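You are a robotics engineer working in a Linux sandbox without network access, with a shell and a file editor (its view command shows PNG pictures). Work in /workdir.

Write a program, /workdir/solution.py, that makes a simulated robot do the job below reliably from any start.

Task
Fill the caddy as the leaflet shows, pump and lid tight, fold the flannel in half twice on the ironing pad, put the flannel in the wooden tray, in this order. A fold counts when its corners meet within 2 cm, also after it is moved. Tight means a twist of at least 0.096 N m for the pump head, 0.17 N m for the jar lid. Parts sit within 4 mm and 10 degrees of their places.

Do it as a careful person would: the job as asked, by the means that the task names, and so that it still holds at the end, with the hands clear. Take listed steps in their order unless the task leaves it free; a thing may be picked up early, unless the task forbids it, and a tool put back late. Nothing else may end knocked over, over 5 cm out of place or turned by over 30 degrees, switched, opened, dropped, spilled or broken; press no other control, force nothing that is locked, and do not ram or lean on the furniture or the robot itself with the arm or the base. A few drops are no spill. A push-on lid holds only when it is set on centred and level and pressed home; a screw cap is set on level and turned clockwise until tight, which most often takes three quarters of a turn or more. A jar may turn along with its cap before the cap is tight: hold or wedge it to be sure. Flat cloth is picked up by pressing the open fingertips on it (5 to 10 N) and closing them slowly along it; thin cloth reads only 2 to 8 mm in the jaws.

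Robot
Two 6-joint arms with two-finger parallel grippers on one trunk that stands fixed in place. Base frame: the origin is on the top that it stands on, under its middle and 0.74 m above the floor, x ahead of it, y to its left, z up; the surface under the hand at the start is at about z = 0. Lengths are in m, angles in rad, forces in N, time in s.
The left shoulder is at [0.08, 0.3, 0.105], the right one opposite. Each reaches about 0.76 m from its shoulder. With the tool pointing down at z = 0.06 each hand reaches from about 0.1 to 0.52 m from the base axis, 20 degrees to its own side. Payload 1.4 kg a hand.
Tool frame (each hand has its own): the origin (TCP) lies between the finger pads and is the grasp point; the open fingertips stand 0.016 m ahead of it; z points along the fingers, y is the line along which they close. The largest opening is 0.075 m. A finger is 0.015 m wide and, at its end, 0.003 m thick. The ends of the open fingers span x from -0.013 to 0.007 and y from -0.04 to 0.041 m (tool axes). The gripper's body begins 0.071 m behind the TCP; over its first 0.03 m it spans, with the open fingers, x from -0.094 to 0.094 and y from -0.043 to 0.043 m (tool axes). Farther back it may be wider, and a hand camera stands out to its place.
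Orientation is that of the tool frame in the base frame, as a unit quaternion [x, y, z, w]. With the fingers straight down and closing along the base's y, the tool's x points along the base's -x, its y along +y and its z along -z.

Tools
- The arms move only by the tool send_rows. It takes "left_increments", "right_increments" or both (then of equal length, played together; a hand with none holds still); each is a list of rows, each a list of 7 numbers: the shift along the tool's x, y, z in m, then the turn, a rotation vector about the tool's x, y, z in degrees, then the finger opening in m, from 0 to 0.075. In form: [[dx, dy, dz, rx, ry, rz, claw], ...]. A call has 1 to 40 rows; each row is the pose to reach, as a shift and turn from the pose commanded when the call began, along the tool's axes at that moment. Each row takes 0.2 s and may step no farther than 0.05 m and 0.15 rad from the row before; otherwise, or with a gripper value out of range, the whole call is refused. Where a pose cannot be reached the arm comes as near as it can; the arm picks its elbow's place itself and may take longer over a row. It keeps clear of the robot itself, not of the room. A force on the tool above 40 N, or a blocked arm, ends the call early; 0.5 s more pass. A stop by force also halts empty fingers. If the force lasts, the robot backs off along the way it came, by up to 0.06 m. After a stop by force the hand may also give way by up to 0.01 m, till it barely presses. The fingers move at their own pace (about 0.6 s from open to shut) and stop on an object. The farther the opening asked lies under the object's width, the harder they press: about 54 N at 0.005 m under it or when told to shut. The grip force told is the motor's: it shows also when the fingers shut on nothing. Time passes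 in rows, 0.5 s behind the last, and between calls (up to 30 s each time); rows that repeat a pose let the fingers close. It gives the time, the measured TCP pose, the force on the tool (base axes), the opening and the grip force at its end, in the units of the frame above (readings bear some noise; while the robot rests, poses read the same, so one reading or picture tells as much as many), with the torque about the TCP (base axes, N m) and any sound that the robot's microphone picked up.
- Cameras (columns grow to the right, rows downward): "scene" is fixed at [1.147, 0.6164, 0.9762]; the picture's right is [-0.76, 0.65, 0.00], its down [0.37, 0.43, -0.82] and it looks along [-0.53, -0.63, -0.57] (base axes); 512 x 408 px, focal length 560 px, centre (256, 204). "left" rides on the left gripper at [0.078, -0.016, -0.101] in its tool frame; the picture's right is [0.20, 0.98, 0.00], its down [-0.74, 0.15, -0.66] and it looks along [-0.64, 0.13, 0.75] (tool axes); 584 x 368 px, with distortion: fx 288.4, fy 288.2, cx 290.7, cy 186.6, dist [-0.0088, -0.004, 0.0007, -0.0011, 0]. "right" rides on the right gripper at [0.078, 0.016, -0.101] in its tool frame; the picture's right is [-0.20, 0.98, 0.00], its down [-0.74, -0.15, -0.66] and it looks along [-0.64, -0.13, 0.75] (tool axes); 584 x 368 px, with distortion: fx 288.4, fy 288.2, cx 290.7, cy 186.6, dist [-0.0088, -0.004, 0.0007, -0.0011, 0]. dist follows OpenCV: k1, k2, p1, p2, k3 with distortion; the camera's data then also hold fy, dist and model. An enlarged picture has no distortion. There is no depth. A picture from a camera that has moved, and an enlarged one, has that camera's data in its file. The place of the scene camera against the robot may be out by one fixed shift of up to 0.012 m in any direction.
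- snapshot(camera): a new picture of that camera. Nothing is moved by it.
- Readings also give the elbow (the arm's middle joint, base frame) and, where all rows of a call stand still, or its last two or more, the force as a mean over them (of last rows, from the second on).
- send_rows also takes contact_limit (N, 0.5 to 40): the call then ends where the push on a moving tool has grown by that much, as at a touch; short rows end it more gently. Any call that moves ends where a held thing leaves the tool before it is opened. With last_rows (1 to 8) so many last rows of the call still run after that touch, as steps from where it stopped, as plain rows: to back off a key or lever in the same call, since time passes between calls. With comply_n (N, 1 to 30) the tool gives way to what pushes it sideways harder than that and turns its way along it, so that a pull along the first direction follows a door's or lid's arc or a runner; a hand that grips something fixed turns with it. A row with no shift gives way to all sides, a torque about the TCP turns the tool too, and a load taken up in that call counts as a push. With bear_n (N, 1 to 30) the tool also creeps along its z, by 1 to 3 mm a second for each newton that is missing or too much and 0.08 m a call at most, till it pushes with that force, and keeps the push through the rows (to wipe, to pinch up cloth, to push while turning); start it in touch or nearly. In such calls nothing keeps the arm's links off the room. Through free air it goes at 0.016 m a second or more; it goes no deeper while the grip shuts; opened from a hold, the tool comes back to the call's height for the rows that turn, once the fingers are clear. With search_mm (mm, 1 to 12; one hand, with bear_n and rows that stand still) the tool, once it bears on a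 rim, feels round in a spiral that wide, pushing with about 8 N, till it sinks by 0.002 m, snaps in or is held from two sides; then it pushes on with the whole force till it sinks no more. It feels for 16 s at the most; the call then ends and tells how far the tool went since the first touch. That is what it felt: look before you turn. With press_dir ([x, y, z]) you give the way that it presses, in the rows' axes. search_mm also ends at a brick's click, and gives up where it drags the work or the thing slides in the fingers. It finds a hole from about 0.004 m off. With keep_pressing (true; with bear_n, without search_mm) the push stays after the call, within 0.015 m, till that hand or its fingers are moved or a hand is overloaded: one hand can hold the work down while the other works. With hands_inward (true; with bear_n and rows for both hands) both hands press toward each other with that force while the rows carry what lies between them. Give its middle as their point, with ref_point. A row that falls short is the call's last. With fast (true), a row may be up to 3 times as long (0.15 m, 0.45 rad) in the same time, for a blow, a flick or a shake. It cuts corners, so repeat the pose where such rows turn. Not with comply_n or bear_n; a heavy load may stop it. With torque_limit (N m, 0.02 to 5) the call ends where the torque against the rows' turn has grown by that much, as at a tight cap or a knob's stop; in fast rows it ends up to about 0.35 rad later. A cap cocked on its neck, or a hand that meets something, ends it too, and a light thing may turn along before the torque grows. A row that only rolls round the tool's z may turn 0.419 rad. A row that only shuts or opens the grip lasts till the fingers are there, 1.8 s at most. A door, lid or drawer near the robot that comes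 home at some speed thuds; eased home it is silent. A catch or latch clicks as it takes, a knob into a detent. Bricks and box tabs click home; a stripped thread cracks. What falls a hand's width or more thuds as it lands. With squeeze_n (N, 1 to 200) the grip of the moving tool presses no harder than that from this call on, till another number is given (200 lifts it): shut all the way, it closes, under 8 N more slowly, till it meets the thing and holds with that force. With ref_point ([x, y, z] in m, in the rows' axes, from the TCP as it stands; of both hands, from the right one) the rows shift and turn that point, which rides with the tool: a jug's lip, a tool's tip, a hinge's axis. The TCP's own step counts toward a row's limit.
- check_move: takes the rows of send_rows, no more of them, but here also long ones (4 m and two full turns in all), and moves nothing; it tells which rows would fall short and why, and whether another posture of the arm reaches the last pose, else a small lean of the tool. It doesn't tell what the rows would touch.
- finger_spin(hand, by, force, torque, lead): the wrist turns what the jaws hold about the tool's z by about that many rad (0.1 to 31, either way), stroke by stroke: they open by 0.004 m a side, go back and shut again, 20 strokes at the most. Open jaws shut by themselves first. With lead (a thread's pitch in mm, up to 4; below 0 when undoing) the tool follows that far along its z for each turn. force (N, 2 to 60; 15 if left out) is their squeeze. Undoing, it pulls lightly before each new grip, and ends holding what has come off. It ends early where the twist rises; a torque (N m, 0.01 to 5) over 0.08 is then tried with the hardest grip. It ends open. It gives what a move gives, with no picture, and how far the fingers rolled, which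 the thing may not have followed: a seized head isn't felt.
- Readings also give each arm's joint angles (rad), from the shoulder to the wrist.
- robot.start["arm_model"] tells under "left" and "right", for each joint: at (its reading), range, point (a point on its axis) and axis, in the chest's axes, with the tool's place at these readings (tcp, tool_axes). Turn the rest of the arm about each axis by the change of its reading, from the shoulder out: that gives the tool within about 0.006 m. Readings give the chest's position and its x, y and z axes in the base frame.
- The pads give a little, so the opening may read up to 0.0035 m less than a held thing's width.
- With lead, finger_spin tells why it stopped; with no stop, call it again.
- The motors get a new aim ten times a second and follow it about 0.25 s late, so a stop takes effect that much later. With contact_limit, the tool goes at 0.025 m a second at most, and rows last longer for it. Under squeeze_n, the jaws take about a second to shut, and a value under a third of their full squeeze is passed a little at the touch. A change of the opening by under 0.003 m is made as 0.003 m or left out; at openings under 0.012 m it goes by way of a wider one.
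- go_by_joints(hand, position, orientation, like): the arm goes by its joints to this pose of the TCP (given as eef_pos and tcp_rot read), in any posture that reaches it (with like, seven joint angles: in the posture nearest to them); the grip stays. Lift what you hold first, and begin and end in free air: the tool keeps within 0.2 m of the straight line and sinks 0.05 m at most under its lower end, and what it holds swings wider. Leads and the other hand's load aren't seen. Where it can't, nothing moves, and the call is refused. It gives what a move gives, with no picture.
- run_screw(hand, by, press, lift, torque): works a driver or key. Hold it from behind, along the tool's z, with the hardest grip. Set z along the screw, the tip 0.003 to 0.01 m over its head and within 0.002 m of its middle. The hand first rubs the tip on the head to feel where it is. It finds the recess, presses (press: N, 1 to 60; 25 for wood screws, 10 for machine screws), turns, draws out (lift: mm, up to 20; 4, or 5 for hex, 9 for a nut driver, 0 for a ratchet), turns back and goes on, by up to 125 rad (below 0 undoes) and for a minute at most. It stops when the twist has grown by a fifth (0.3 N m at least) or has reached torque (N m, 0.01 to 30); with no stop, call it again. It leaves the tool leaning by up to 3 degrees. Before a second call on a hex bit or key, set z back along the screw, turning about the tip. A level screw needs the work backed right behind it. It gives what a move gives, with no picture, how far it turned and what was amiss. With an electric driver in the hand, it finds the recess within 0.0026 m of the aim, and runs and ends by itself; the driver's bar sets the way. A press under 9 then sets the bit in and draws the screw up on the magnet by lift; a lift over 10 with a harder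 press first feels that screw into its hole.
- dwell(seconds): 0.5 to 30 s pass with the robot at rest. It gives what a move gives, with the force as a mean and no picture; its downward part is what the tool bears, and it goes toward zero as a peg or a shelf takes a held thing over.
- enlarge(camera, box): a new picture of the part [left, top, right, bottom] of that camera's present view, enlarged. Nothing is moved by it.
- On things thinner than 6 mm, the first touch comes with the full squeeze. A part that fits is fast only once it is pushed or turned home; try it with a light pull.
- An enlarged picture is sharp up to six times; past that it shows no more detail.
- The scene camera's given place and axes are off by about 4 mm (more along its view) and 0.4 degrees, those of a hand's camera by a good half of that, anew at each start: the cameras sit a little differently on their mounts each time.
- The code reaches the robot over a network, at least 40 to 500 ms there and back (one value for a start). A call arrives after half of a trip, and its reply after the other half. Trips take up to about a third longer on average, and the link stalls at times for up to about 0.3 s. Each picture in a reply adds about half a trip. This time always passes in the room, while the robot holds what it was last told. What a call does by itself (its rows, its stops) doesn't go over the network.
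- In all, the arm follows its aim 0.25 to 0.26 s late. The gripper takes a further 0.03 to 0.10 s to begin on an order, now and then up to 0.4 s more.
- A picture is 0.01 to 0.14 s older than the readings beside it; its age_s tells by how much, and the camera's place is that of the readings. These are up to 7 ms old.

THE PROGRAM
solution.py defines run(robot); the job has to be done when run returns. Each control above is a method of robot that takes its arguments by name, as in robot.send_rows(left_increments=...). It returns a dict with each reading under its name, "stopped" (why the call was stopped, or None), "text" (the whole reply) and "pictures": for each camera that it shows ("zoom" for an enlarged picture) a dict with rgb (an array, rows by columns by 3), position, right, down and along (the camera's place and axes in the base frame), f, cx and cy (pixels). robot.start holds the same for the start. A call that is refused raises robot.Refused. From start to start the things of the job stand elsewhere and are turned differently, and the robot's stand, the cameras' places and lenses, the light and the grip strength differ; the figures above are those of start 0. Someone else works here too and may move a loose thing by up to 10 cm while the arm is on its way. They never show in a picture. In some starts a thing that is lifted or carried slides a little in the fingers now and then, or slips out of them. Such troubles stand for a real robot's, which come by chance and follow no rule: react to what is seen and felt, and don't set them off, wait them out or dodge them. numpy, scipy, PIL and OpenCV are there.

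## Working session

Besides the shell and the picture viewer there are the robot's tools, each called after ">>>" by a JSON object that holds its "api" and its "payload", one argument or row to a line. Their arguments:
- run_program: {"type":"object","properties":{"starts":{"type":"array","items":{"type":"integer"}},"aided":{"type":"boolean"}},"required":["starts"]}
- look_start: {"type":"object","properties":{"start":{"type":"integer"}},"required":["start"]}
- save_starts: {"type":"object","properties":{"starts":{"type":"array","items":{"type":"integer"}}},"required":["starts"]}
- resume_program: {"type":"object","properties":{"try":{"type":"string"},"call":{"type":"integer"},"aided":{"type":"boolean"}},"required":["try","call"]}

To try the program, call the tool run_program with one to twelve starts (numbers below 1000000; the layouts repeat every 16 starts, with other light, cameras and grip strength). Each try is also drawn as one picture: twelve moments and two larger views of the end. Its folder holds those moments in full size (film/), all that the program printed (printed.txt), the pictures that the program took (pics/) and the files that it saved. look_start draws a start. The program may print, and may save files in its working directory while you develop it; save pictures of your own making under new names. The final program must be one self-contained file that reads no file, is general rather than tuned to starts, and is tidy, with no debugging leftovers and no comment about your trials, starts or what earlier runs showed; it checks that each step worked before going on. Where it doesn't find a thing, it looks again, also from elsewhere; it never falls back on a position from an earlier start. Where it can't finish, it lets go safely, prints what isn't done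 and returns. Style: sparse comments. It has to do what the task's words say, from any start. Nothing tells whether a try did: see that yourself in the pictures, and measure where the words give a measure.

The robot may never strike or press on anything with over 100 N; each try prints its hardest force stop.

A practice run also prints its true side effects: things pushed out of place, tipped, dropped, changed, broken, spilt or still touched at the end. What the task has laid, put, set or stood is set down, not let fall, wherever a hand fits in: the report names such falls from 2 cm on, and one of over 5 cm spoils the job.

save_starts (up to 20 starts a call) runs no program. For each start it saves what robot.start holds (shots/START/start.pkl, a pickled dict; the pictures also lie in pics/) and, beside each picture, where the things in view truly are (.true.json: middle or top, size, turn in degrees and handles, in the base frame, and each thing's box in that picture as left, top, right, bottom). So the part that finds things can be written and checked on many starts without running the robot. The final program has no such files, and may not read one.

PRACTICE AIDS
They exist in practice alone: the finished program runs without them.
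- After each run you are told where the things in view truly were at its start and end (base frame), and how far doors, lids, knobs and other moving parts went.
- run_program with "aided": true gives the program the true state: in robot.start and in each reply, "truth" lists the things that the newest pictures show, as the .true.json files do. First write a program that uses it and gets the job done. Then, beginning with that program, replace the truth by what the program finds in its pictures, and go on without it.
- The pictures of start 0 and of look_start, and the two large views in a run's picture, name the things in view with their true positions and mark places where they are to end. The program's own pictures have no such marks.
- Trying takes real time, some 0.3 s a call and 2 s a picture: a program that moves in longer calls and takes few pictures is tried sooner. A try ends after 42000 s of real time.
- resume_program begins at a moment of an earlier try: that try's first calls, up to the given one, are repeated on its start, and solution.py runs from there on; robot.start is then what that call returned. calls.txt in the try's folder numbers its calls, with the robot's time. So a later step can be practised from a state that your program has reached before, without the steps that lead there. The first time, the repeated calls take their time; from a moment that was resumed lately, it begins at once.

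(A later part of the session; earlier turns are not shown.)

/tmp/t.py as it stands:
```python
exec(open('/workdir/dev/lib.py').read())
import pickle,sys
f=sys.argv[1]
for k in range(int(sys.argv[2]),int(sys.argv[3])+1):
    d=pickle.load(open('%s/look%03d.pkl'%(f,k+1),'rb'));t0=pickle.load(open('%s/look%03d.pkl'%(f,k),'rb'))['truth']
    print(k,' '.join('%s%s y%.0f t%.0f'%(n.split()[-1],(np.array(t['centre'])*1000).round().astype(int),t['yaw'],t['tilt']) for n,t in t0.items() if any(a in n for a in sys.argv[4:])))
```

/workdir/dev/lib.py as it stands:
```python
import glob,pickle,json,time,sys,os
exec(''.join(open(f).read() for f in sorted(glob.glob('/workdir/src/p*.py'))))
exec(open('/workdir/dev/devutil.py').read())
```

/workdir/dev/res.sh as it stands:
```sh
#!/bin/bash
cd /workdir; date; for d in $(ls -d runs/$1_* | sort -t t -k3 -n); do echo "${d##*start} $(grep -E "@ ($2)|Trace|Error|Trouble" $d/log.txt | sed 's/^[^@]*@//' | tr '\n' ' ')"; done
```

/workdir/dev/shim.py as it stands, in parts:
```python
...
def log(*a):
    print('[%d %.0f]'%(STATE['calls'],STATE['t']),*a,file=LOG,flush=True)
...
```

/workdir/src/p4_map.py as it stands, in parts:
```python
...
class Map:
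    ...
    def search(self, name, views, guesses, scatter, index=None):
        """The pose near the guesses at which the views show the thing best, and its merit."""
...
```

```bash
cd /workdir; python /tmp/t.py runs/044_start120 83 93 dish; cat src/p4_map.py
```

```text
83 dish[ 500 -672    8] y-174 t0
84 dish[ 500 -672    8] y-174 t0
85 dish[ 230 -509   37] y-91 t1
86 dish[ 230 -510   28] y-91 t1
87 dish[ 231 -511   14] y-90 t0
88 dish[ 232 -513   15] y-91 t1
89 dish[ 231 -512   15] y-90 t1
90 dish[ 230 -511   15] y-89 t3
91 dish[ 214 -505   21] y-89 t1
92 dish[ 214 -507   21] y-87 t0
93 dish[ 220 -505   26] y-90 t2
# ---------------------------------------------------------------- the map

ON_TABLE = spread((15, 15, 0.03), (0.02, 0.02, 6))
FAR = 0.03


def within(P, corners, margin):
    return ((P > corners.min(0) - margin) & (P < corners.max(0) + margin)).all(-1)


class Map:
    """Poses of things and cameras and the errors of the arms, with one covariance for all."""

    def __init__(self):
        self.value, self.slot, self.parent, self.arms = {}, {}, {}, {}
        self.cov = np.zeros((0, 0))
        self.things = []

    def set(self, name, value, cov, parent=None):
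        if name not in self.slot:
            self.slot[name] = slice(len(self.cov), len(self.cov) + 6)
            self.cov = np.pad(self.cov, (0, 6))
        at = self.slot[name]
        self.cov[at, :] = self.cov[:, at] = 0
        self.cov[at, at] = cov
        self.value[name], self.parent[name] = value, parent
        if name in SHAPES and name not in self.things:
            self.things.append(name)

    def forget(self, name):
        self.things = [other for other in self.things if name not in (other, self.parent[other])]

    def put(self, name, T, cov, parent=None):
        self.set(name, inv(self[parent]) @ T if parent else T, cov, parent)

    def loosen(self, name, cov):
        self.cov[self.slot[name], self.slot[name]] += cov

    def state(self):
        return dict(self.value), self.cov.copy()

    def restore(self, state):
        self.value, self.cov = dict(state[0]), state[1].copy()

    def locate(self, name):
        """The pose in the room, and how it moves with the unknowns."""
        if name is None:
            return np.eye(4), np.zeros((6, len(self.cov)))
        if name in self.arms:
            return self.arms[name].locate()
        T, J = self.locate(self.parent[name])
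        T = T @ self.value[name]
        J[:, self.slot[name]] += adjoint(T)
        return T, J

    def __getitem__(self, name):
        return self.locate(name)[0]

    def doubt(self, name):
        """Covariance of a pose in its own axes."""
        T, J = self.locate(name)
        J = adjoint(inv(T)) @ J
        return J @ self.cov @ J.T

    def distance(self, P, allow, mover=None):
        """How far the points are from the table, the things and the rest of the robot, up to FAR, plus allowances."""
        flat = P.reshape(-1, 3)
        post = np.hypot(flat[:, 0], flat[:, 1]) - np.interp(flat[:, 2], (0.03, 0.08), (0.055, 0.025))
        d = np.minimum(np.minimum(flat[:, 2], post), FAR)
        layers = {}
        for name in self.things:
            if allow.get(name, 0) < 1 and self.parent[name] not in self.arms:
                T, shape = self[name], SHAPES[name]
                corners = carry(T, shape.points)
                low, high = corners.min(0) - FAR - abs(shape.radii).max(), corners.max(0) + FAR + abs(shape.radii).max()
                layer = int(high[2] / 0.05) + 1
                if layer not in layers:
                    index = np.flatnonzero(flat[:, 2] < 0.05 * layer)
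                    layers[layer] = index, flat[index, 0], flat[index, 1]
                index, x, y = layers[layer]
                near = index[(x > low[0]) & (x < high[0]) & (y > low[1]) & (y < high[1])]
                d[near] = np.minimum(d[near], shape.distance(carry(inv(T), flat[near]), name == 'tray') + allow.get(name, 0))
        for pieces in (arm.pieces() for arm in self.arms.values() if mover not in (None, arm)):
            index = np.flatnonzero(within(flat, np.vstack(pieces), 2 * FAR))
            for piece in pieces * bool(len(index)):
                near = index[within(flat[index], piece, 2 * FAR)]
                d[near] = np.minimum(d[near], convex(piece)(flat[near]) - 12 * MM)
        return d.reshape(P.shape[:-1])

    def aim(self, view):
        """Gives the view its pose and tint; masks the arms, and the flannel once it has no known shape."""
        view.T, view.covered = self[view.camera], False
        for arm in self.arms.values():
            own = view.camera == arm.lens
            doubt = 2 * self.cov[self.slot[arm.lens]][2].max() ** 0.5 if own else 0.8 * np.trace(self.doubt(arm.name)[:3, :3]) ** 0.5
            view.covered = view.covered | view.cover(arm.pieces(own), 2 * MM + doubt)
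        view.mask = view.covered | view.cloth & ('flannel' not in self.things)
        tints = [np.zeros((8, 3))]
        for name in self.things:
            uv = view.project(carry(self[name], SHAPES[name].patches))
            tints.append(view.look_up(view.image, uv[view.shows(uv)]) - SHAPES[name].colour)
        view.tint = np.median(np.vstack(tints), 0)

    def in_sight(self, view):
        """Per thing, the edge points that nothing hides."""
        poses = {name: self[name] for name in self.things}
        eye, seen = place_of(view.T), {}
        for name, T in poses.items():
            P = carry(T, SHAPES[name].outline(place_of(inv(T) @ view.T)))
            index = np.flatnonzero(view.shows(view.project(P)))
            for other, To in poses.items():
                if len(index):
                    back = inv(To)
                    index = index[~SHAPES[other].hides(carry(back, P[index]), carry(back, eye[None])[0])]
            if len(index) >= 6:
                seen[name] = index
        return seen

    def models(self, view):
        for name, index in view.seen.items():
            yield (name, SHAPES[name], index) + self.locate(name)
        for arm in self.arms.values():
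            if view.camera == arm.lens and not arm.gripping and arm.width > 0.045:
                J = arm.locate()[1]
                for T in arm.fingers(self[arm.name], arm.width):
                    yield 'fingers', FINGER_EDGES, slice(None), T, J

    def fit(self, views, delta=None):
        """Iterated Kalman update on the edges in the views; notes in each how well the things match."""
        prior, information = dict(self.value), inv(self.cov)
        delta = np.zeros(len(self.cov)) if delta is None else delta
        for step, width in enumerate((1, 1, 0.7, 0.5, 0.3, 0.15, 0, 0, None)):
            for name, value in prior.items():
                change = delta[self.slot[name]]
                self.value[name] = value + change if value.ndim == 1 else value @ small(change)
            if width is None:
                break
            H, b = information.copy(), -information @ delta
            for view in views:
                if step in (0, 4):
                    self.aim(view)
                    view.seen = self.in_sight(view)
                view.T, lens = self.locate(view.camera)
                view.match = {}
                for name, shape, index, T, J in self.models(view):
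                    P = carry(T, shape.outline(place_of(inv(T) @ view.T), index))
                    probes = np.stack([0 * P + X, 0 * P + Y, 0 * P + Z, shape.tangents[index] @ T[:3, :3].T])
                    uv = view.project(P)
                    slopes = (view.project(P + 1e-5 * probes) - uv) / 1e-5
                    normal = unit(slopes[3])[:, ::-1] * [-1, 1]
                    G = (slopes[:3] * normal).sum(-1).T
                    A, J = np.c_[G, np.cross(P, G)], J - lens
                    unsure = np.sqrt(((A @ (J @ self.cov @ J.T)) * A).sum(1).mean())
                    span = int(2.5 + width * min(2 + 2.5 * unsure, 7))
                    offset, strength = view.find_edges(uv, normal, span)
                    noise = np.hypot(0.6, shape.rough * norm(G, axis=1))
                    weight = strength / (1 + (2.5 * offset / (noise * span)) ** 2) ** 1.5 / (2 * noise) ** 2
                    H += J.T @ ((A.T * weight) @ A) @ J
                    b += J.T @ (A.T @ (weight * offset))
                    view.match[name] = (abs(offset) < 1.5 * noise) * np.minimum(2 * strength, 1)
            delta = delta + np.linalg.solve(H, b)
        self.cov = inv(H)
        self.cov = (self.cov + self.cov.T) / 2
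        for view in views:
            view.T = self[view.camera]

    def align(self, view):
        """A first guess for fit, when the camera's pose is too uncertain for it."""
        self.aim(view)
        T, J = self.locate(view.camera)
        J = adjoint(inv(T)) @ J
        cov = J @ self.cov @ J.T + spread(0.5, 0.1)
        sure = inv(cov)
        seen = {name: index[::max(2, len(index) // 60)] for name, index in self.in_sight(view).items()
                if self.parent[name] not in self.arms and name != 'leaflet'}
        if not seen:
            return None
        P = np.vstack([carry(inv(T) @ self[name], SHAPES[name].points[index]) for name, index in seen.items()])
        flow = ((view.pixels(carry(small(1e-5 * np.eye(6)), P)) - view.pixels(P)) / 1e-5).reshape(6, -1)

        def rate(twists, blur):
            back, merit = inv(T @ small(twists)), -0.004 * (twists @ sure * twists).sum(1)
            for name, index in seen.items():
                at = back @ self[name]
                merit += len(index) / len(P) * (view.edge_evidence(SHAPES[name], at, blur, index)
                                                + 0.1 * blur * view.colour_evidence(SHAPES[name], at))
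            return merit

        def step(twists, scale):
            stride = inv(4 * sure + flow @ flow.T / len(P) / (4 * scale) ** 2)
            return twists + RANDOM.multivariate_normal(np.zeros(6), stride, len(twists))

        guesses = RANDOM.multivariate_normal(np.zeros(6), 1.5 * cov, 2500)
        return self.cov @ J.T @ sure @ anneal(rate, guesses, step, (6, 5, 4, 3, 3, 2, 2, 1))[0]

    def overlap(self, name, T):
        """Whether the thing, at each of the poses, would be inside another one."""
        P = carry(T, SHAPES[name].patches[::2] * (1, 1, 1 if name == 'flannel' else 0.3))
        inside = np.zeros(len(T), bool)
        for other in self.things:
            To, shape = self[other], SHAPES[other]
            if name not in (other, self.parent[other]):
                near = norm(place_of(T) - place_of(To), axis=1) < 1.5 * (shape.size + SHAPES[name].size)
                inside[near] |= (shape.distance(carry(inv(To), P[near]), False) < -MM).any(-1)
        return inside

    def search(self, name, views, guesses, scatter, index=None):
        """The pose near the guesses at which the views show the thing best, and its merit."""
        shape = SHAPES[name]
        index = slice(None, None, max(1, len(shape.points) // 100)) if index is None else index
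        scatter = np.array(scatter) * ([1] * 5 + [shape.period > 0])
        quarters = shape.period > 0 and name not in ('flannel', 'leaflet')

        for view in views:
            self.aim(view)
            view.mask = view.covered | view.cloth & (name != 'flannel')
            view.mask |= view.cover([carry(self[other], SHAPES[other].outline(place_of(inv(self[other]) @ view.T)))
                                     for other in self.things if SHAPES[other].size < 0.1
                                     and other not in (name, self.parent.get(name)) and self.parent[other] != name], -MM)

        def colour(T, cap):
            return sum(np.minimum(view.colour_evidence(shape, inv(view.T) @ T), cap) for view in views)

        def rate(T, blur):
            edges = sum(view.edge_evidence(shape, inv(view.T) @ T, blur, index) for view in views)
            return edges + colour(T, 0.12 * blur + 0.1) - 2 * (T[:, 2, 3] < MM) * self.overlap(name, T)

        def step(T, scale):
            twists = RANDOM.normal(size=(len(T), 6)) * scatter * scale * RANDOM.uniform(0.2, 1, (len(T), 1))
            twists[::7, 5] += (scale > 0.3) * quarters * RANDOM.integers(4, size=len(T[::7])) * np.pi / 2
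            return T @ small(twists)

        guesses = guesses[np.argsort(-colour(guesses, 1))[:3000]]
        return anneal(rate, guesses[np.argsort(self.overlap(name, guesses), kind='stable')[:900]], step)

    def search_table(self, name, views, about, reach, swing=np.pi):
        """The same for a thing that stands on the table, within reach of a pose."""
        shape = SHAPES[name]
        twists = RANDOM.uniform(-1, 1, (15000, 6)) * [reach, reach, 0, 0, 0, swing * (shape.period > 0)]
        step = 5 * MM + 0.1 * shape.size
        about = shift(place_of(about) * [1, 1, 0]) @ turn(Z, yaw_of(about))
        return self.search(name, views, about @ small(twists), (step, step, 0, 0, 0, step / shape.size))
```

```bash
cd /workdir; python - <<'E'
import cv2,numpy as np
ims=[cv2.imread('runs/044_start120/look%03d.jpg'%k) for k in (86,87,88)]
print([i.shape for i in ims])
cv2.imwrite('/tmp/a.jpg',np.vstack([cv2.resize(i,(1400,int(i.shape[0]*1400/i.shape[1]))) for i in ims]))
E
```

```text
[(530, 1518, 3), (530, 1518, 3), (530, 1518, 3)]
```

View /tmp/a.jpg

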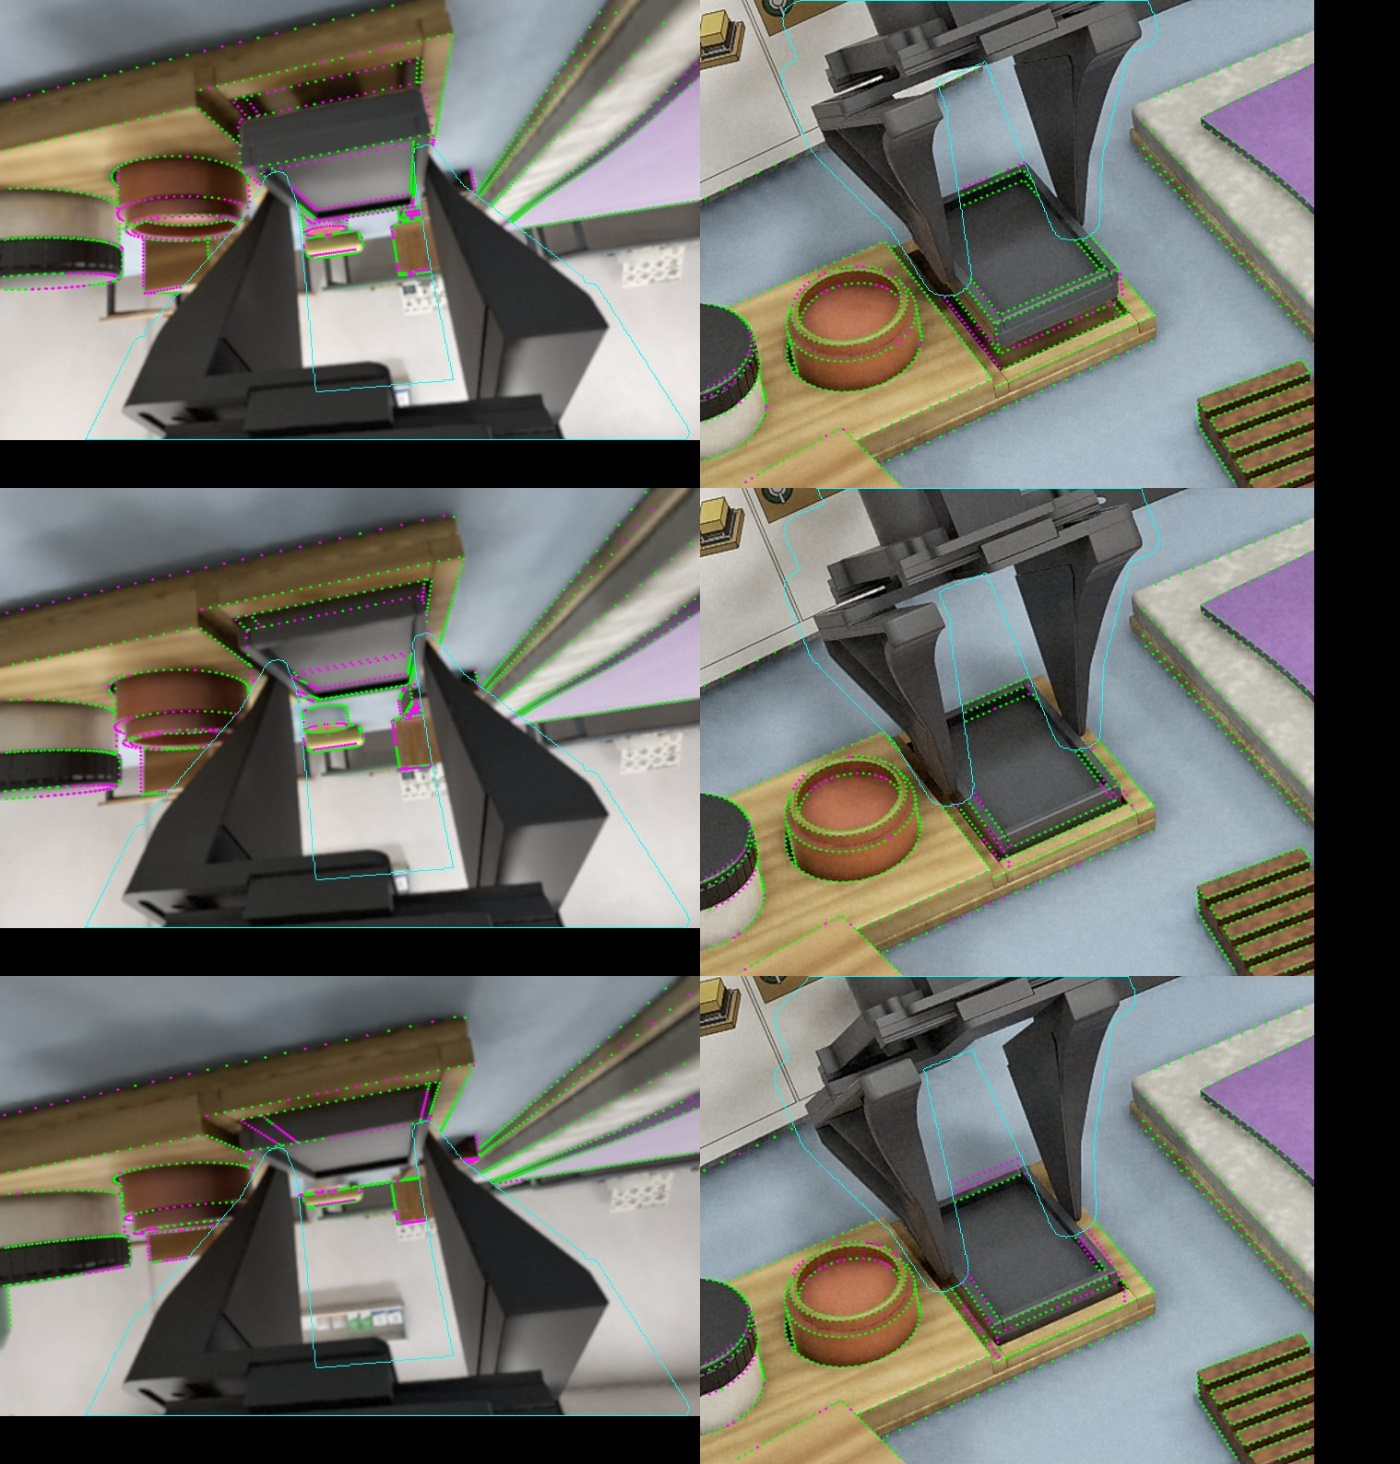

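```bash
cd /workdir; cat src/p6_eyes.py
```

```text
# ---------------------------------------------------------------- looking

# In the leaflet's order; mm and N. A part sinks into its base by depth, the last stretch (rim) as a close fit.
# The fingertips hold it at grip over its foot. A cap's seat is where its thread begins.
Part = namedtuple('Part', 'base seat depth rim grip widths squeeze')
PARTS = {
    'bottle': Part('caddy', (0, WELLS[0], 6), 12, 12, 40, [50], 40),
    'pump': Part('bottle', (0, 0, 92), 53, 6, 4, [30.6], 200),
    'jar': Part('caddy', (0, WELLS[1], 6), 12, 12, 16, [50], 40),
    'lid': Part('jar', (0, 0, 37.5), 4.5, 4.5, 3.5, [52], 200),
    'holder': Part('caddy', (0, WELLS[2], 6), 12, 12, 15.5, [50], 35),
    'dish': Part('caddy', (0, 101.7, 6), 7, 7, 9.5, [55], 35),
    'rest': Part('dish', (0, 0, 10.5), 5.5, 5.5, 7.5, [45], 35),
    'tealight': Part('holder', (0, 0, 26), 7, 7, 9, [38], 12),
    'soap': Part('rest', (0, 0, 16), 0, 0, 4, [42, 65], 15),
    'shade': Part('holder', (0, 0, 27), 14, 6, 26, [51], 25)}
LOOSE = ['bottle', 'lid', 'dish', 'rest', 'holder', 'tealight', 'jar', 'soap', 'block', 'shade']
SURE = 0.55


def seat_of(name):
    """The part's place in its base's frame."""
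    return shift(np.array(PARTS[name].seat) * MM) @ turn(Z, 90 * DEG * (name == 'dish'))


class Eyes:
    """Takes pictures and keeps the map up to date with them."""

    def __init__(self, robot, world):
        self.robot, self.world, self.leaflet_seen = robot, world, False
        self.whole = View(robot.start['pictures']['scene'], 'scene')
        world.set('scene', self.whole.T, spread(8, 0.4))

    def zoom(self, points):
        self.whole.T = self.world['scene']
        uv = self.whole.project(np.array(points))
        half = max((np.ptp(uv, axis=0) / self.whole.size).max(), 1 / 6) * self.whole.size / 2
        half = np.minimum(half, self.whole.size / 2)
        middle = np.clip((uv.min(0) + uv.max(0)) / 2, half, self.whole.size - half)
        reply = self.robot.enlarge(camera='scene', box=np.r_[middle - half, middle + half].tolist())
        return View(reply['pictures']['zoom'], 'scene')

    def around(self, T, reach, height=0.06):
        return self.zoom(place_of(T) + [[x, y, z] for x in (-reach, reach) for y in (-reach, reach) for z in (0, height)])

    def scene(self):
        return View(self.robot.snapshot(camera='scene')['pictures']['scene'], 'scene')

    def bench(self):
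        """The caddy and the parts in front of it."""
        middle = place_of(self.world['caddy']) * [1, 1, 0]
        points = [place_of(self.world[name]) for name in LOOSE if name in self.world.things]
        if len(points) < len(LOOSE):
            points += [middle + (0.29, y, 0) for y in (-0.15, 0.15)]
        points += [middle + (0, y, 0) for y in (-0.1, 0.1)]
        return self.zoom([p + corner for p in points for corner in ((0.05, 0.05, 0), (0.05, -0.05, 0), (-0.05, 0.05, 0.06),
                                                                    (-0.05, -0.05, 0.06))])

    def hand(self, arm):
        picture = self.robot.snapshot(camera=arm.name)['pictures'][arm.name]
        arm.read(lens_pose(picture) @ inv(arm.mount))
        return View(picture, arm.lens)

    @staticmethod
    def agreement(views, names):
        """The share of the visible edge points of these things that lie on edges, and how much of them is visible."""
        matches = [view.match[name] for view in views for name in names if name in view.match]
        count = sum(map(len, matches))
        return sum(m.sum() for m in matches) / max(count, 1), count / sum(len(SHAPES[name].points) for name in names)

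    def fit(self, views):
        """Fits the map to the views; where a hand's camera isn't where it was expected, finds it first."""
        world, state = self.world, self.world.state()
        world.fit(views)
        for arm in world.arms.values():
            for view in views:
                fixed = [name for name in world.things if name not in (arm.held, 'leaflet')]
                if view.camera == arm.lens and self.agreement([view], fixed)[0] < 0.55:
                    first, merit = world.state(), self.agreement([view], fixed)[0]
                    world.restore(state)
                    world.loosen(arm.name + ' play', spread(2, 0.7))
                    world.fit(views, world.align(view))
                    if self.agreement([view], fixed)[0] < merit + 0.05:
                        world.restore(state)
                        world.fit(views)

    def look(self, views, touched=None):
        """Updates the map, doubting most what was just touched; returns the things that were moved on the table."""
        world, moved = self.world, []
        if touched == 'caddy':
            world.loosen(touched, spread((2, 2, 0), (0, 0, 0.7)))
        for name in world.things:
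            world.loosen(name, spread(0.7, 1) if world.parent[name] in world.arms else spread((0.1, 0.1, 0), (0, 0, 0.05)))
        before = world.state()
        self.fit(views)
        for name in world.things:
            was, parent, (share, seen) = world.value[name], world.parent[name], self.agreement(views, [name])
            if parent in world.arms and seen > 0.12 and share < 0.9:
                guesses = self.slides(name, views, bool(touched))
            elif not parent and name != 'leaflet' and self.missed(views, name):
                guesses = self.shifts(name, views)
            elif name == touched and parent and seen > 0.1 and share < 0.85:
                guesses = self.perches(name, views)
            elif name == 'caddy' and seen > 0.1 and share < (0.8 if touched else 0.65):
                guesses = [world.search_table(name, views, world[name], 0.025, 0.12)[0]]
            else:
                continue
            for T in guesses:
                world.restore(before)
                world.set(name, T, spread(1.5, 2) if parent else spread((3, 3, 0.03), (0.02, 0.02, 4)), parent)
                trial = world.state()
                self.fit(views)
                now, shown = self.agreement(views, [name])
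                if now * min(1.3 * shown / seen, 1) > max(share + 0.08, 0.5):
                    before, share = trial, now
            if guesses:
                world.restore(before)
                self.fit(views)
                if not parent and norm(between(was, world.value[name]) * np.repeat((1, 0.02), 3)) > 4 * MM:
                    moved.append(name)
        return moved

    def missed(self, views, name):
        """Whether the views ought to show the thing and don't."""
        bar = 0.7 if name in ('pad', 'tray') else 0.45
        limits = [(bar, 0.15) if view.camera == 'scene' else (0.3, 0.35) for view in views]
        return self.agreement(views, [name])[0] < bar and any(
            share < most and seen > least for (share, seen), (most, least) in zip((self.agreement([view], [name]) for view in views), limits))

    def shifts(self, name, views):
        """Where a thing that was moved on the table may be now."""
        world, swing = self.world, 0.5 if name in ('flannel', 'caddy') else np.pi
        return [world.search_table(name, views, world[name], reach, swing)[0] for reach in (0.02, 0.12)]

    def perches(self, name, views):
        """Where a part may have stayed on its base's rim."""
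        world = self.world
        twists = RANDOM.normal(size=(1500, 6)) * (2 * MM, 2 * MM, 0, 3 * DEG, 3 * DEG, 2 * DEG)
        guesses = raised(world[name], RANDOM.uniform(0, PARTS[name].rim * MM, len(twists))) @ small(twists)
        T = world.search(name, views, guesses, np.repeat((0.7 * MM, DEG), 3))[0]
        return [inv(world[world.parent[name]]) @ T] * int(T[2, 3] > world[name][2, 3] + 1.5 * MM)

    def slides(self, name, views, pressed):
        """Other poses in the hand that the views allow, in case the part has slid; pressed down, it can only slide up."""
        world, shape = self.world, SHAPES[name]
        draws = RANDOM.normal(size=(3000, 3)) * (np.arange(3000) > 0)[:, None]
        twists = draws[:, [0, 0, 1, 0, 2, 0]] * (9 * MM, 0, 9 * MM, 0, 4 * DEG, 0)
        poses = shift(TIP) @ small(twists) @ shift(-TIP) @ world.value[name]
        index = slice(None, None, max(1, len(shape.points) // 100))
        merit = sum(view.edge_evidence(shape, inv(view.T) @ world[world.parent[name]] @ poses, 1, index) for view in views)
        merit -= 0.03 * (draws[:, :2] ** 2).sum(1)
        middles, least, found = carry(poses, shape.middle[None])[:, 0], merit[0] - 0.05, [0]
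        merit[pressed & ((middles - middles[0]) @ world[world.parent[name]][2, :3] < -MM)] = -np.inf
        while len(found) < 4:
            merit[norm(middles - middles[found[-1]], axis=1) < 3.5 * MM] = -np.inf
            if merit.max() < least:
                break
            found.append(merit.argmax())
        return list(poses[found[1:]])

    def find(self, name, views, about, reach, swing=np.pi, sure=SURE):
        T, merit = self.world.search_table(name, views, about, reach, swing)
        if merit > sure:
            self.world.set(name, T, ON_TABLE)
        return merit > sure

    def find_nozzle(self, views):
        """The pump may have lagged behind the fingers; its chrome nozzle shows as streaks along its axis."""
        self.look(views)
        poses, merit = self.world['pump'] @ turn(Z, np.arange(-10, 34, 2) * DEG), 0
        axis = carry(poses, np.arange(11, 28)[:, None] * MM * X + 35.5 * MM * Z)
        for view in views:
            side = unit(np.cross(poses[:, :3, 0], axis[:, 8] - place_of(view.T)))
            uv = view.project(axis[:, :, None] + side[:, None, None] * np.arange(-9, 10)[:, None] * MM / 2)
            strip = cv2.remap(view.image, uv.reshape(len(poses), -1, 2).astype(np.float32), None, cv2.INTER_LINEAR)
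            strip, shown = strip.reshape(*uv.shape[:-1], 3), view.shows(uv)[:, 1:-1, 1:-1, None]
            across, along = (shown * slope / (norm(slope, axis=-1, keepdims=True) + 0.1) for slope in (
                strip[:, 1:-1, 2:] - strip[:, 1:-1, :-2], (strip[:, 2:, 1:-1] - strip[:, :-2, 1:-1]) / 2))
            merit += (norm(across.mean(1), axis=-1) - 0.7 * norm(along, axis=-1).mean(1)).mean(1)
        self.world.put('pump', poses[merit.argmax()], spread(0.5, (0.3, 0.3, 1)), 'bottle')

    def find_fingers(self, arm, view):
        """Learns from the open fingers how the hand's camera sits on its mount."""
        world = self.world
        fingers, sd = inv(world.value[arm.lens]) @ arm.fingers(np.eye(4), arm.width), np.diag(LENS_DOUBT) ** 0.5

        def rate(twists, blur):
            back = inv(small(twists))
            return sum(view.edge_evidence(FINGER_EDGES, back @ T, blur, slice(None)) for T in fingers) - 0.01 * ((twists / sd) ** 2).sum(1)

        def step(twists, scale):
            return twists + RANDOM.normal(size=twists.shape) * sd * scale / 3

        twist = anneal(rate, RANDOM.normal(size=(1500, 6)) * sd * [1.5, 1.5, 1.5, 0, 0, 0], step)[0]
        world.value[arm.lens] = world.value[arm.lens] @ small(twist)

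    def find_caddy(self):
        world = self.world
        for reach in (0.25, 0.25, 0.4, 0.4, 0.6, 0.6):
            T = world.search_table('caddy', [self.whole], shift([0.25, -0.55, 0]), reach)[0]
            close = self.around(T, 0.16, 0.02)
            guesses = T @ turn(Z, np.pi * (np.arange(200) % 2)) @ small(RANDOM.normal(size=(200, 6)) * [3, 3, 0, 0, 0, 10] * MM)
            T, merit = world.search('caddy', [close], guesses, (4 * MM, 4 * MM, 0, 0, 0, 0.02))
            if merit > 0.4:
                world.set('caddy', T, ON_TABLE)
                world.fit([self.whole, close])
                return
            self.whole = self.scene()
        raise Trouble('the caddy is not in sight')

    def find_furniture(self, *views):
        world, anywhere = self.world, shift([0.25, -0.1, 0])
        if 'flannel' not in world.things:
            self.find('flannel', views[:1], anywhere, 0.5, 0.5)
        if 'pad' not in world.things and 'flannel' in world.things:
            self.find('pad', views[:1], world['flannel'], 0.04, 0.2, 0.3)
        if 'tray' not in world.things:
            self.find('tray', views[:1], anywhere, 0.5)
        if not self.leaflet_seen:
            behind = world['caddy'] @ shift(-0.17 * X)
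            self.leaflet_seen = self.find('leaflet', views, behind @ shift(-0.03 * X), 0.16, 0.4, SURE * len(views) ** 0.5)
            if not self.leaflet_seen:
                world.set('leaflet', behind, ON_TABLE)

    def find_parts(self, views):
        world = self.world
        for name in LOOSE:
            if name not in world.things:
                self.find(name, views, shift(0.1 * X) @ world['caddy'], 0.35, sure=SURE * len(views) ** 0.5)
        if 'block' in world.things and 'pump' not in world.things:
            ahead = wrap(yaw_of(world['block']), np.pi / 2) - yaw_of(world['block'])
            world.set('pump', shift(54 * MM * Z) @ turn(Z, ahead), spread(0.7, (0.3, 0.3, 3)), 'block')

    def forget_doubtful(self, views):
        for name in LOOSE:
            if name in self.world.things and any(share < 0.42 and seen > 0.2 for share, seen in (
                    self.agreement([view], [name]) for view in views)):
                self.world.forget(name)
```

```bash
cd /workdir; for s in 120 130; do echo == $s; awk '/> install tealight/,/> install (soap|shade)/' runs/044_start$s/log.txt | grep -E 'look#|LOW|stirred|GR' | sed -E 's/look#([0-9]+) cpu [0-9.]+ (.*)ERR.*(holder\[[^]]*\]).*(tealight\[[^]]*\]).*(caddy\[[^]]*\]).*/look#\1 \2 ERR \3 \4 \5/' | sed -E 's/(lea|bot|lid|blo|pum|fla|pad|dis|jar|sha|soa|res|tra|fin)[0-9]+ //g' | cut -c1-150 | head -26; done
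```

```text
== 120
[493 1025] look#113 MOVED ['dish', 'soap'] cad4 tea6 || cad9 hol7 tea8  ERR holder[ 3 -4 -1] tealight[ 4 -3  0] caddy[ 3 -4  0]
[496 1038] look#114 MOVED ['block', 'shade'] cad4 hol1 tea4 || cad9 hol7 tea7  ERR holder[ 3 -4 -1] tealight[ 4 -3  0] caddy[ 3 -4  0]
[499 1049] look#115  cad4 hol2 tea4 || cad9 hol6 tea6  ERR holder[ 3 -4 -1] tealight[ 4 -3  0] caddy[ 3 -4  0]
[502 1052] look#116  cad8 tea3 || cad7 hol8 tea7  ERR holder[ 1 -3 -1] tealight[ 4 -3  0] caddy[ 1 -3  0]
[505 1061] @ GR [-0.3 -0.9 -1.5] -3.1
[509 1065] look#117  cad9 hol8 tea8 || cad7 hol6 tea5  ERR holder[ 1 -3 -1] tealight[ 2 -4 -1] caddy[ 2 -3  0]
[512 1068] look#118  cad9 hol8 tea8 || cad7 hol6 tea10  ERR holder[ 2 -3 -1] tealight[ 2 -4  1] caddy[ 2 -3  0]
[515 1080]    stirred [ 0.1 -2.5  5.1]
[517 1080] look#119  cad7 hol4 tea9 || cad9 hol6  ERR holder[ 3 -1 -1] tealight[ 3 -4  0] caddy[ 3 -4  0]
[518 1088]    stirred [-0.7  0.6  4.5]
[520 1088] look#120  cad8 hol8 tea8 || cad9 hol9 tea7  ERR holder[ 2 -3 -1] tealight[ 3 -4  0] caddy[ 3 -4  0]
[521 1097]    stirred [-0.5 -0.5  4.7]
[523 1097] look#121  cad8 hol6 tea9 || cad9 hol6 tea8  ERR holder[ 1 -4 -1] tealight[ 3 -3  1] caddy[ 3 -4  0]
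[526 1100] look#122  cad7 hol6 tea9 || cad9 hol5 tea9  ERR holder[ 2 -4 -1] tealight[ 3 -4  1] caddy[ 3 -4  0]
[526 1100] @ LOW teal s3 FAIL [0,1,5] t0 [235,-661]85
[530 1105] look#123  cad8 hol8 tea9 || cad9 hol5 tea10  ERR holder[ 2 -4 -1] tealight[ 2 -3  1] caddy[ 3 -4  0]
[533 1117]    stirred [-1.  -0.4  5.3]
[535 1117] look#124  cad8 hol8 tea8 || cad9 hol9 tea10  ERR holder[ 4 -4 -1] tealight[ 3 -3  1] caddy[ 3 -4  0]
[536 1126]    stirred [-0.8  0.2  5. ]
[538 1126] look#125  cad8 hol7 tea8 || cad9 hol10 tea9  ERR holder[ 4 -4 -1] tealight[ 3 -3  1] caddy[ 3 -4  0]
[539 1134]    stirred [-1.1 -1.1  5.7]
[541 1134] look#126  cad7 hol7 tea8 || cad9 hol6 tea8  ERR holder[ 3 -2 -1] tealight[ 3 -3  0] caddy[ 3 -4  0]
[541 1134] @ LOW teal s3 FAIL [-1,0,5] t0 [235,-661]85
[545 1141] look#127  cad8 hol5 tea8 || cad9 hol7 tea10  ERR holder[ 4 -3 -1] tealight[ 2 -4  0] caddy[ 3 -4  0]
[548 1153]    stirred [ 0.3 -0.7  5.8]
[550 1153] look#128  cad7 hol4 tea9 || cad9 hol6 tea6  ERR holder[ 3 -1 -1] tealight[ 3 -3  0] caddy[ 3 -4  0]
== 130
[503 722] look#117  cad9 tea7 || cad10 hol8 tea7  ERR holder[-21 -11  -1] tealight[-20 -11   0] caddy[-21 -10   0]
[506 725] look#118  cad8 tea8 || cad10 tea7  ERR holder[-21 -11  -1] tealight[-20 -11   0] caddy[-20 -10   0]
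[509 730] @ GR [0.6 0.3 0.1] -4.2
[513 735] look#119  cad8 hol8 tea9 || cad10 hol8 tea9  ERR holder[-21 -11  -1] tealight[-22 -10   0] caddy[-21 -10   0]
[516 738] look#120  cad8 hol9 tea9 || cad10 hol8 tea8  ERR holder[-21 -11  -1] tealight[-21 -10   0] caddy[-20 -10   0]
[519 750]    stirred [-1.3 -0.6  5.3]
[521 750] look#121  cad8 hol6 tea9 || cad9 hol5 tea9  ERR holder[-21  -8  -1] tealight[-21 -10   0] caddy[-20 -10   0]
[522 758]    stirred [-0.7  2.3  5.8]
[524 758] look#122  cad8 hol8 tea9 || cad10 hol9 tea9  ERR holder[-21 -10  -1] tealight[-20  -9   1] caddy[-20 -10   0]
[525 766]    stirred [0.7 2.6 6.2]
[527 766] look#123  cad8 hol5 tea9 || cad10 hol6 tea9  ERR holder[-22 -10  -1] tealight[-20  -9   1] caddy[-20 -10   0]
[527 766] @ LOW teal s3 FAIL [2,1,7] t1 [229,-613]90
[531 770] look#124  cad9 hol5 tea9 || cad10 hol4 tea8  ERR holder[-22 -10  -1] tealight[-21 -10   2] caddy[-20 -10   0]
[534 782]    stirred [-1.  -0.5  6.3]
[536 782] look#125  cad8 hol6 tea8 || cad9 hol6 tea10  ERR holder[-21  -9  -1] tealight[-20  -9   1] caddy[-20 -10   0]
[537 790]    stirred [-0.4 -0.1  6.5]
[539 790] look#126  cad9 hol5 tea8 || cad9 hol8 tea9  ERR holder[-20  -9  -1] tealight[-20 -10   2] caddy[-20 -10   0]
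[540 799]    stirred [0.2 0.8 6.4]
[542 799] look#127  cad9 hol8 tea8 || cad9 hol9 tea10  ERR holder[-20  -9  -1] tealight[-20  -9   2] caddy[-20 -10   0]
[542 799] @ LOW teal s3 FAIL [1,0,7] t0 [229,-613]90
[546 803] look#128  cad9 hol9 tea9 || cad10 hol7 tea8  ERR holder[-20 -10  -1] tealight[-20 -11   2] caddy[-20 -10   0]
[549 815]    stirred [-0.9 -0.4  6.5]
[551 815] look#129  cad9 hol7 tea8 || cad9 hol8 tea10  ERR holder[-20 -10  -1] tealight[-20  -9   2] caddy[-20 -10   0]
[552 823]    stirred [1.4 2.5 6.3]
[554 823] look#130  cad9 hol8 tea9 || cad9 hol9 tea10  ERR holder[-20 -10  -1] tealight[-20 -10   2] caddy[-20 -10   0]
[555 831]    stirred [1.1 1.8 6.8]
```

```bash
cd /workdir; dev/res.sh 044 'LOW' | sed -E 's/\[[0-9]+,-[0-9]+\][0-9]+//g; s/ LOW//g; s/ ok//g' | cut -c1-420
```

```text
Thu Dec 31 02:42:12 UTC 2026
120  bott s0 [-2,0,0] t0   pump s0 [-2,0,0] t0   jar s0 [0,2,1] t0   lid s0 [-1,0,0] t0   hold s0 [-2,-1,-1] t1   dish s3 FAIL [-6,-19,17] t3   dish s3 FAIL [1,-15,36] t8   dish s3 FAIL [-10,-13,32] t5   dish s3 FAIL [1,-11,29] t5   dish s0 FAIL [8,-3,17] t2   dish s0 FAIL [14,-4,16] t3   dish s0 FAIL [14,-3,17] t3   dish s0 FAIL [15,-4,17] t3   teal s3 FAIL [0,1,5] t0   teal s3 FAIL [-1,0,5] t0   teal s3 FAIL [0,0,5
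121  bott s0 [0,0,0] t0   pump s2 [-1,0,0] t0   jar s0 [-2,1,1] t1   lid s0 [0,1,-1] t0   hold s0 [-1,1,0] t1   dish s2 [-1,0,0] t0   rest s0 [-1,0,1] t1   teal s3 [-1,1,3] t0   soap s0 [0,1,1] t1   shad s1 [-1,0,1] t1  
122  bott s1 [0,-1,0] t0   pump s3 FAIL [1,-1,8] t1   pump s3 FAIL [-1,0,8] t0   pump s3 FAIL [0,0,8] t0   pump s3 FAIL [-1,-2,8] t1   jar s0 [-1,1,1] t1   lid s0 [-1,1,-1] t0   hold s0 [-2,0,-1] t0   dish s0 [0,1,0] t0   dish s0 [1,0,1] t0   rest s0 [0,0,1] t0   teal s3 [2,-1,4] t0   soap s0 [0,0,1] t1   shad s1 [-1,-1,1] t0  
123  bott s1 [0,-1,0] t0   pump s0 [-1,1,0] t0   jar s0 [1,2,-2] t0   lid s1 [-1,0,-1] t0   hold s0 [-1,2,-1] t0   dish s0 [1,2,0] t0   dish s0 [1,1,1] t0   rest s0 [1,1,1] t0   teal s0 [0,1,3] t0   soap s0 [0,0,2] t0   shad s0 [0,1,0] t0  
124  bott s1 [1,-4,0] t0   pump s3 [-1,0,0] t0   jar s0 [0,1,-1] t0   lid s0 [-1,1,0] t1   hold s0 [-1,0,0] t1   teal s0 [-1,-1,2] t0   shad s1 [-1,0,0] t0  
125  bott s1 [0,0,0] t0   pump s0 [-1,-1,0] t0   jar s0 [2,0,0] t1   lid s0 [-1,2,-1] t1   hold s0 [-2,-1,-1] t1   dish s0 [1,4,0] t0   dish s2 [1,2,3] t0   rest s3 [-3,0,2] t0   teal s0 [-1,2,2] t1   soap s0 [1,1,1] t0   shad s0 [-1,0,-1] t0  
126  bott s0 [-1,0,0] t1   pump s0 [-1,0,0] t0   jar s0 [0,2,-1] t1   lid s0 [0,2,-1] t1   hold s0 [-2,1,-1] t0   dish s0 [-2,0,0] t0   dish s1 [0,1,1] t0   rest s3 [-1,0,3] t0   teal s0 [-1,1,2] t0   soap s0 [0,0,1] t0   shad s0 [-1,0,0] t1  
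127  bott s0 [0,1,0] t0   pump s3 FAIL [0,-1,6] t0   pump s0 [-2,0,-1] t1   jar s0 [0,1,1] t0   lid s0 [-1,0,-1] t0   hold s0 [-1,1,-1] t1   dish s0 [0,2,-1] t0   dish s0 [1,1,1] t0   rest s0 [0,0,1] t0   teal s0 [-1,1,2] t0   soap s0 [0,1,2] t1   shad s0 [0,1,1] t0  
128  bott s0 [-1,1,0] t1   pump s0 [0,0,0] t0   jar s3 [1,1,4] t1   lid s0 [-2,0,-1] t0   hold s0 [-2,0,0] t0   dish s0 [1,1,0] t0   dish s0 [0,0,1] t0   rest s0 [-1,1,1] t0   teal s1 [-1,0,3] t1   soap s0 [-1,0,2] t1   shad s0 [-1,0,1] t1  
129  bott s1 [-1,-2,1] t1   pump s3 FAIL [-1,-2,8] t1   pump s3 [2,-1,2] t0   jar s0 [0,2,1] t1   lid s0 [0,1,-1] t1   hold s0 [-2,-1,-1] t1   dish s0 [1,3,7] t2   dish s0 [-1,-2,0] t0   rest s0 [-1,-1,1] t0   teal s0 [2,0,0] t2   soap s0 [0,0,1] t1   shad s1 [1,0,1] t0  
130  bott s0 [-1,0,0] t1   pump s0 [-2,1,0] t0   jar s0 [1,0,0] t0   lid s0 [0,1,-1] t0   hold s0 [-2,-1,0] t1   dish s0 [2,0,2] t1   dish s0 [0,0,0] t1   dish s0 [0,1,1] t2   rest s0 [1,0,1] t0   teal s3 FAIL [2,1,7] t1   teal s3 FAIL [1,0,7] t0   teal s3 FAIL [2,1,7] t0   teal s3 FAIL [2,0,9] t0   teal s0 [0,0,1] t1   teal s0 [1,-1,1] t1   soap s0 [0,-1,1] t0   shad s0 [0,1,1] t0  
131  bott s0 [0,-1,0] t1   pump s0 [-1,0,0] t1   jar s0 [0,0,2] t1   lid s1 [-2,-1,-1] t0   hold s0 [-2,-1,-1] t1   dish s0 [-2,1,0] t0   dish s0 [1,1,0] t1   rest s0 [0,0,1] t0   teal s2 [-2,-1,2] t1   soap s0 [-1,-1,0] t1   shad s0 [-1,-1,0] t0  
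```

```bash
cd /workdir; python - <<'E'
import re,glob,collections,numpy as np
S=collections.defaultdict(list)
for f in glob.glob('runs/04[24]_*/log.txt'):
    name=None
    for l in open(f):
        m=re.search(r'> grasp (\w+)',l)
        if m: name=m.group(1)
        m=re.search(r'@ GR \[(.*)\] (\S+)',l)
        if m: S[name].append((float(m.group(1).split()[2]),float(m.group(2))))
for n,v in S.items():
    v=np.array(v);print(n,len(v),'before',np.percentile(v[:,0],[0,10,50,90,100]).round(1),'after',np.percentile(v[:,1],[0,10,50,90,100]).round(1))
E
awk '/> install pump/,/> install jar/' runs/044_start122/log.txt | grep -E 'look#|LOW|stirred|GR|plan|sweep|miss' | sed -E 's/look#([0-9]+) cpu [0-9.]+ (.*)ERR.*(bottle\[[^]]*\]).*(caddy\[[^]]*\])(.*)/look#\1 \2 ERR \3 \4 \5/' | sed -E 's/(lea|lid|blo|fla|pad|dis|jar|sha|soa|res|tra|fin|hol|tea)[0-9]+ //g; s/block.*//' | cut -c1-130 | head -40;  python /tmp/t.py runs/044_start122 11 28 pump\ head bottle
```

```text
bottle 24 before [-2.5 -1.6  0.2  0.9  1.2] after [-1.7 -1.3  0.2  1.3  4.6]
pump 309 before [-3.2 -1.5 -0.2  0.8  3.1] after [-3.7 -1.9 -0.4  0.7  5.4]
jar 25 before [-1.8 -0.9  0.   0.5  0.9] after [-2.9 -2.3 -1.  -0.2  0.2]
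lid 170 before [-2.9 -1.3 -0.2  0.6  1.3] after [-3.4 -1.9 -0.4  0.8  4.3]
holder 26 before [-2.8 -2.3 -1.   0.5  1. ] after [-3.5 -2.2 -0.2  1.2  1.7]
dish 38 before [-2.9 -2.  -0.5  0.8  2.9] after [-5.4 -2.9 -1.   1.3  3.2]
rest 18 before [-1.3 -1.  -0.1  0.5  0.8] after [-2.5 -2.1 -1.6 -0.7 -0.1]
tealight 24 before [-2.9 -1.5 -0.   0.7  0.9] after [-4.2 -3.4 -1.4  0.6  2.8]
soap 18 before [-2.6 -1.8 -1.2  0.4  0.5] after [-3.3 -2.8 -0.9  1.5  2. ]
shade 25 before [-2.1 -1.1 -0.1  0.8  1.4] after [-3.3 -2.5 -1.4 -0.   4.6]
[33 53] > plan pump
[33 53] < plan Grip(m8.9 pitch45 yaw-20 side0 way[0. 0. 1.]) None cpu 0.2
[36 60] look#10 cpu 0.3  pum6 || cad9 bot7 pum6 ERR holder[-1  2 -1] tealight[-1  2  0] shade[-2  2  0] dish[0 3 0] rest[-2  2  0]
[37 62]    stroke0 miss [3.  0.4 1.5]
[39 62] look#11 cpu 0.2  cad2 pum5 || cad9 bot9 pum6 ERR tealight[-1  2  0] shade[-2  2  0] dish[0 3 0] rest[-2  2  0] soap[-1  3 
[40 65]    stroke miss [-1.3  1.1 -0.7]
[41 66] @ GR [-1.3  1.1 -0.7] -0.6
[42 68] > sweep pump True
[42 68] < sweep 2.356194490192345 Grip(m8.5 pitch45 yaw-15 side0 way[0. 0. 1.]) cpu 0.0
[45 70] look#12 cpu 0.6  bot10 pum8 || cad10 bot7 pum9 ERR tealight[-1  2  0] shade[-2  2  0] dish[0 3 0] rest[-2  2  0] soap[-1  
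[46 72]    stroke0 miss [ 0.8 -0.2  3.7]
[48 72] look#13 cpu 0.5  bot7 pum7 || cad9 bot8 pum8 ERR tealight[-1  2  0] shade[-2  2  0] dish[0 3 0] rest[-2  2  0] soap[-1  4 
[49 75]    stroke miss [-0.8  0.3 -1.1]
[51 79]    stroke0 miss [2.6 0.3 3.2]
[53 79] look#14 cpu 0.5  bot7 pum7 || cad9 bot8 pum8 ERR tealight[-1  2  0] shade[-2  2  0] rest[-2  2  0] soap[-1  4  0]
[54 82]    stroke miss [-1.1 -1.1  1. ]
[56 91]    stirred [-0.5 -1.7  7.1]
[58 91] look#15 cpu 0.6  bot8 pum8 || cad9 bot7 pum8 ERR tealight[-1  2  0] shade[-2  2  0] rest[-2  2  0] soap[-1  4  0]
[59 99]    stirred [-1.5 -0.8  8. ]
[61 99] look#16 cpu 0.6  bot7 pum7 || cad9 bot7 pum8 ERR tealight[-1  2  0] shade[-2  2  0] rest[-2  2  0] soap[-1  4  0]
[62 108]    stirred [ 1.5 -0.9  7.7]
[64 108] look#17 cpu 0.5  bot8 pum8 || cad9 bot7 pum7 ERR tealight[-1  2  0] shade[-2  2  0] rest[-2  2  0] soap[-1  4  0]
[64 108] @ LOW pump s3 FAIL [1,-1,8] t1 [172,-658]91
[66 112]    stroke0 miss [ 1.9 -1.1  4.5]
[68 112] look#18 cpu 0.5  bot6 pum7 || cad9 bot6 pum7 ERR tealight[-1  3  0] shade[-2  2  0] rest[-2  2  0] soap[-1  4  0]
[69 114]    stroke miss [1.  0.7 2.3]
[71 124]    stirred [ 0.8 -0.3  7.2]
[73 124] look#19 cpu 0.5  bot7 pum7 || cad9 bot7 pum7 ERR tealight[-1  3  0] shade[-2  2  0] rest[-2  2  0] soap[-1  4  0]
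[74 132]    stirred [ 0.6 -0.9  7.2]
[76 132] look#20 cpu 0.5  bot7 pum7 || cad9 bot8 pum8 ERR tealight[-1  3  0] shade[-2  2  0] rest[-2  2  0] soap[-1  4  0]
[77 140]    stirred [ 0.5 -0.2  7.3]
[79 140] look#21 cpu 0.6  bot8 pum6 || cad9 bot6 pum8 ERR tealight[-1  3  0] shade[-2  2  0] rest[-2  2  0] soap[-1  4  0]
[79 140] @ LOW pump s3 FAIL [-1,0,8] t0 [172,-658]91
[81 145]    stroke0 miss [ 1.3 -1.4  2.6]
[83 145] look#22 cpu 0.5  bot7 pum7 || cad9 bot7 pum8 ERR tealight[-1  3  0] shade[-2  2  0] rest[-2  2  0] soap[-1  4  0]
[84 148]    stroke miss [ 0.6 -1.6  2.7]
[86 157]    stirred [-1.8 -1.5  7.6]
[88 157] look#23 cpu 0.5  bot8 pum7 || cad9 bot7 pum8 ERR tealight[-1  3  0] shade[-2  2  0] rest[-2  2  0] soap[-1  4  0]
[89 165]    stirred [1.9 0.4 7.7]
[91 165] look#24 cpu 0.5  bot7 pum6 || cad9 bot7 pum8 ERR tealight[-1  3  0] shade[-2  2  0] rest[-2  2  0] soap[-1  4  0]
11 bottle[ 174 -761   55] y110 t0 head[ 290 -717   51] y106 t0
12 bottle[ 174 -761   55] y110 t0 head[ 181 -757  172] y112 t1
13 bottle[ 174 -761   55] y110 t0 head[ 181 -760  159] y112 t1
14 bottle[ 174 -761   55] y110 t0 head[ 182 -759  111] y112 t1
15 bottle[ 173 -760   55] y109 t0 head[ 178 -761  101] y112 t1
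16 bottle[ 172 -760   55] y109 t0 head[ 180 -759  100] y112 t1
17 bottle[ 172 -760   55] y109 t0 head[ 180 -759  100] y111 t1
18 bottle[ 172 -760   55] y109 t0 head[ 181 -760  112] y112 t2
19 bottle[ 172 -760   55] y109 t0 head[ 180 -759  100] y112 t2
20 bottle[ 172 -760   55] y107 t0 head[ 180 -759  100] y111 t2
21 bottle[ 172 -760   55] y107 t0 head[ 178 -759  101] y111 t2
22 bottle[ 172 -760   55] y107 t0 head[ 181 -760  111] y111 t2
23 bottle[ 172 -760   55] y106 t0 head[ 178 -761  101] y111 t1
24 bottle[ 172 -759   55] y104 t0 head[ 180 -758  100] y111 t2
25 bottle[ 172 -760   55] y104 t0 head[ 180 -759  100] y111 t2
26 bottle[ 172 -760   55] y104 t0 head[ 181 -759  112] y111 t2
27 bottle[ 172 -760   55] y105 t0 head[ 179 -759  101] y111 t2
28 bottle[ 172 -760   55] y107 t0 head[ 178 -760  101] y111 t2
```

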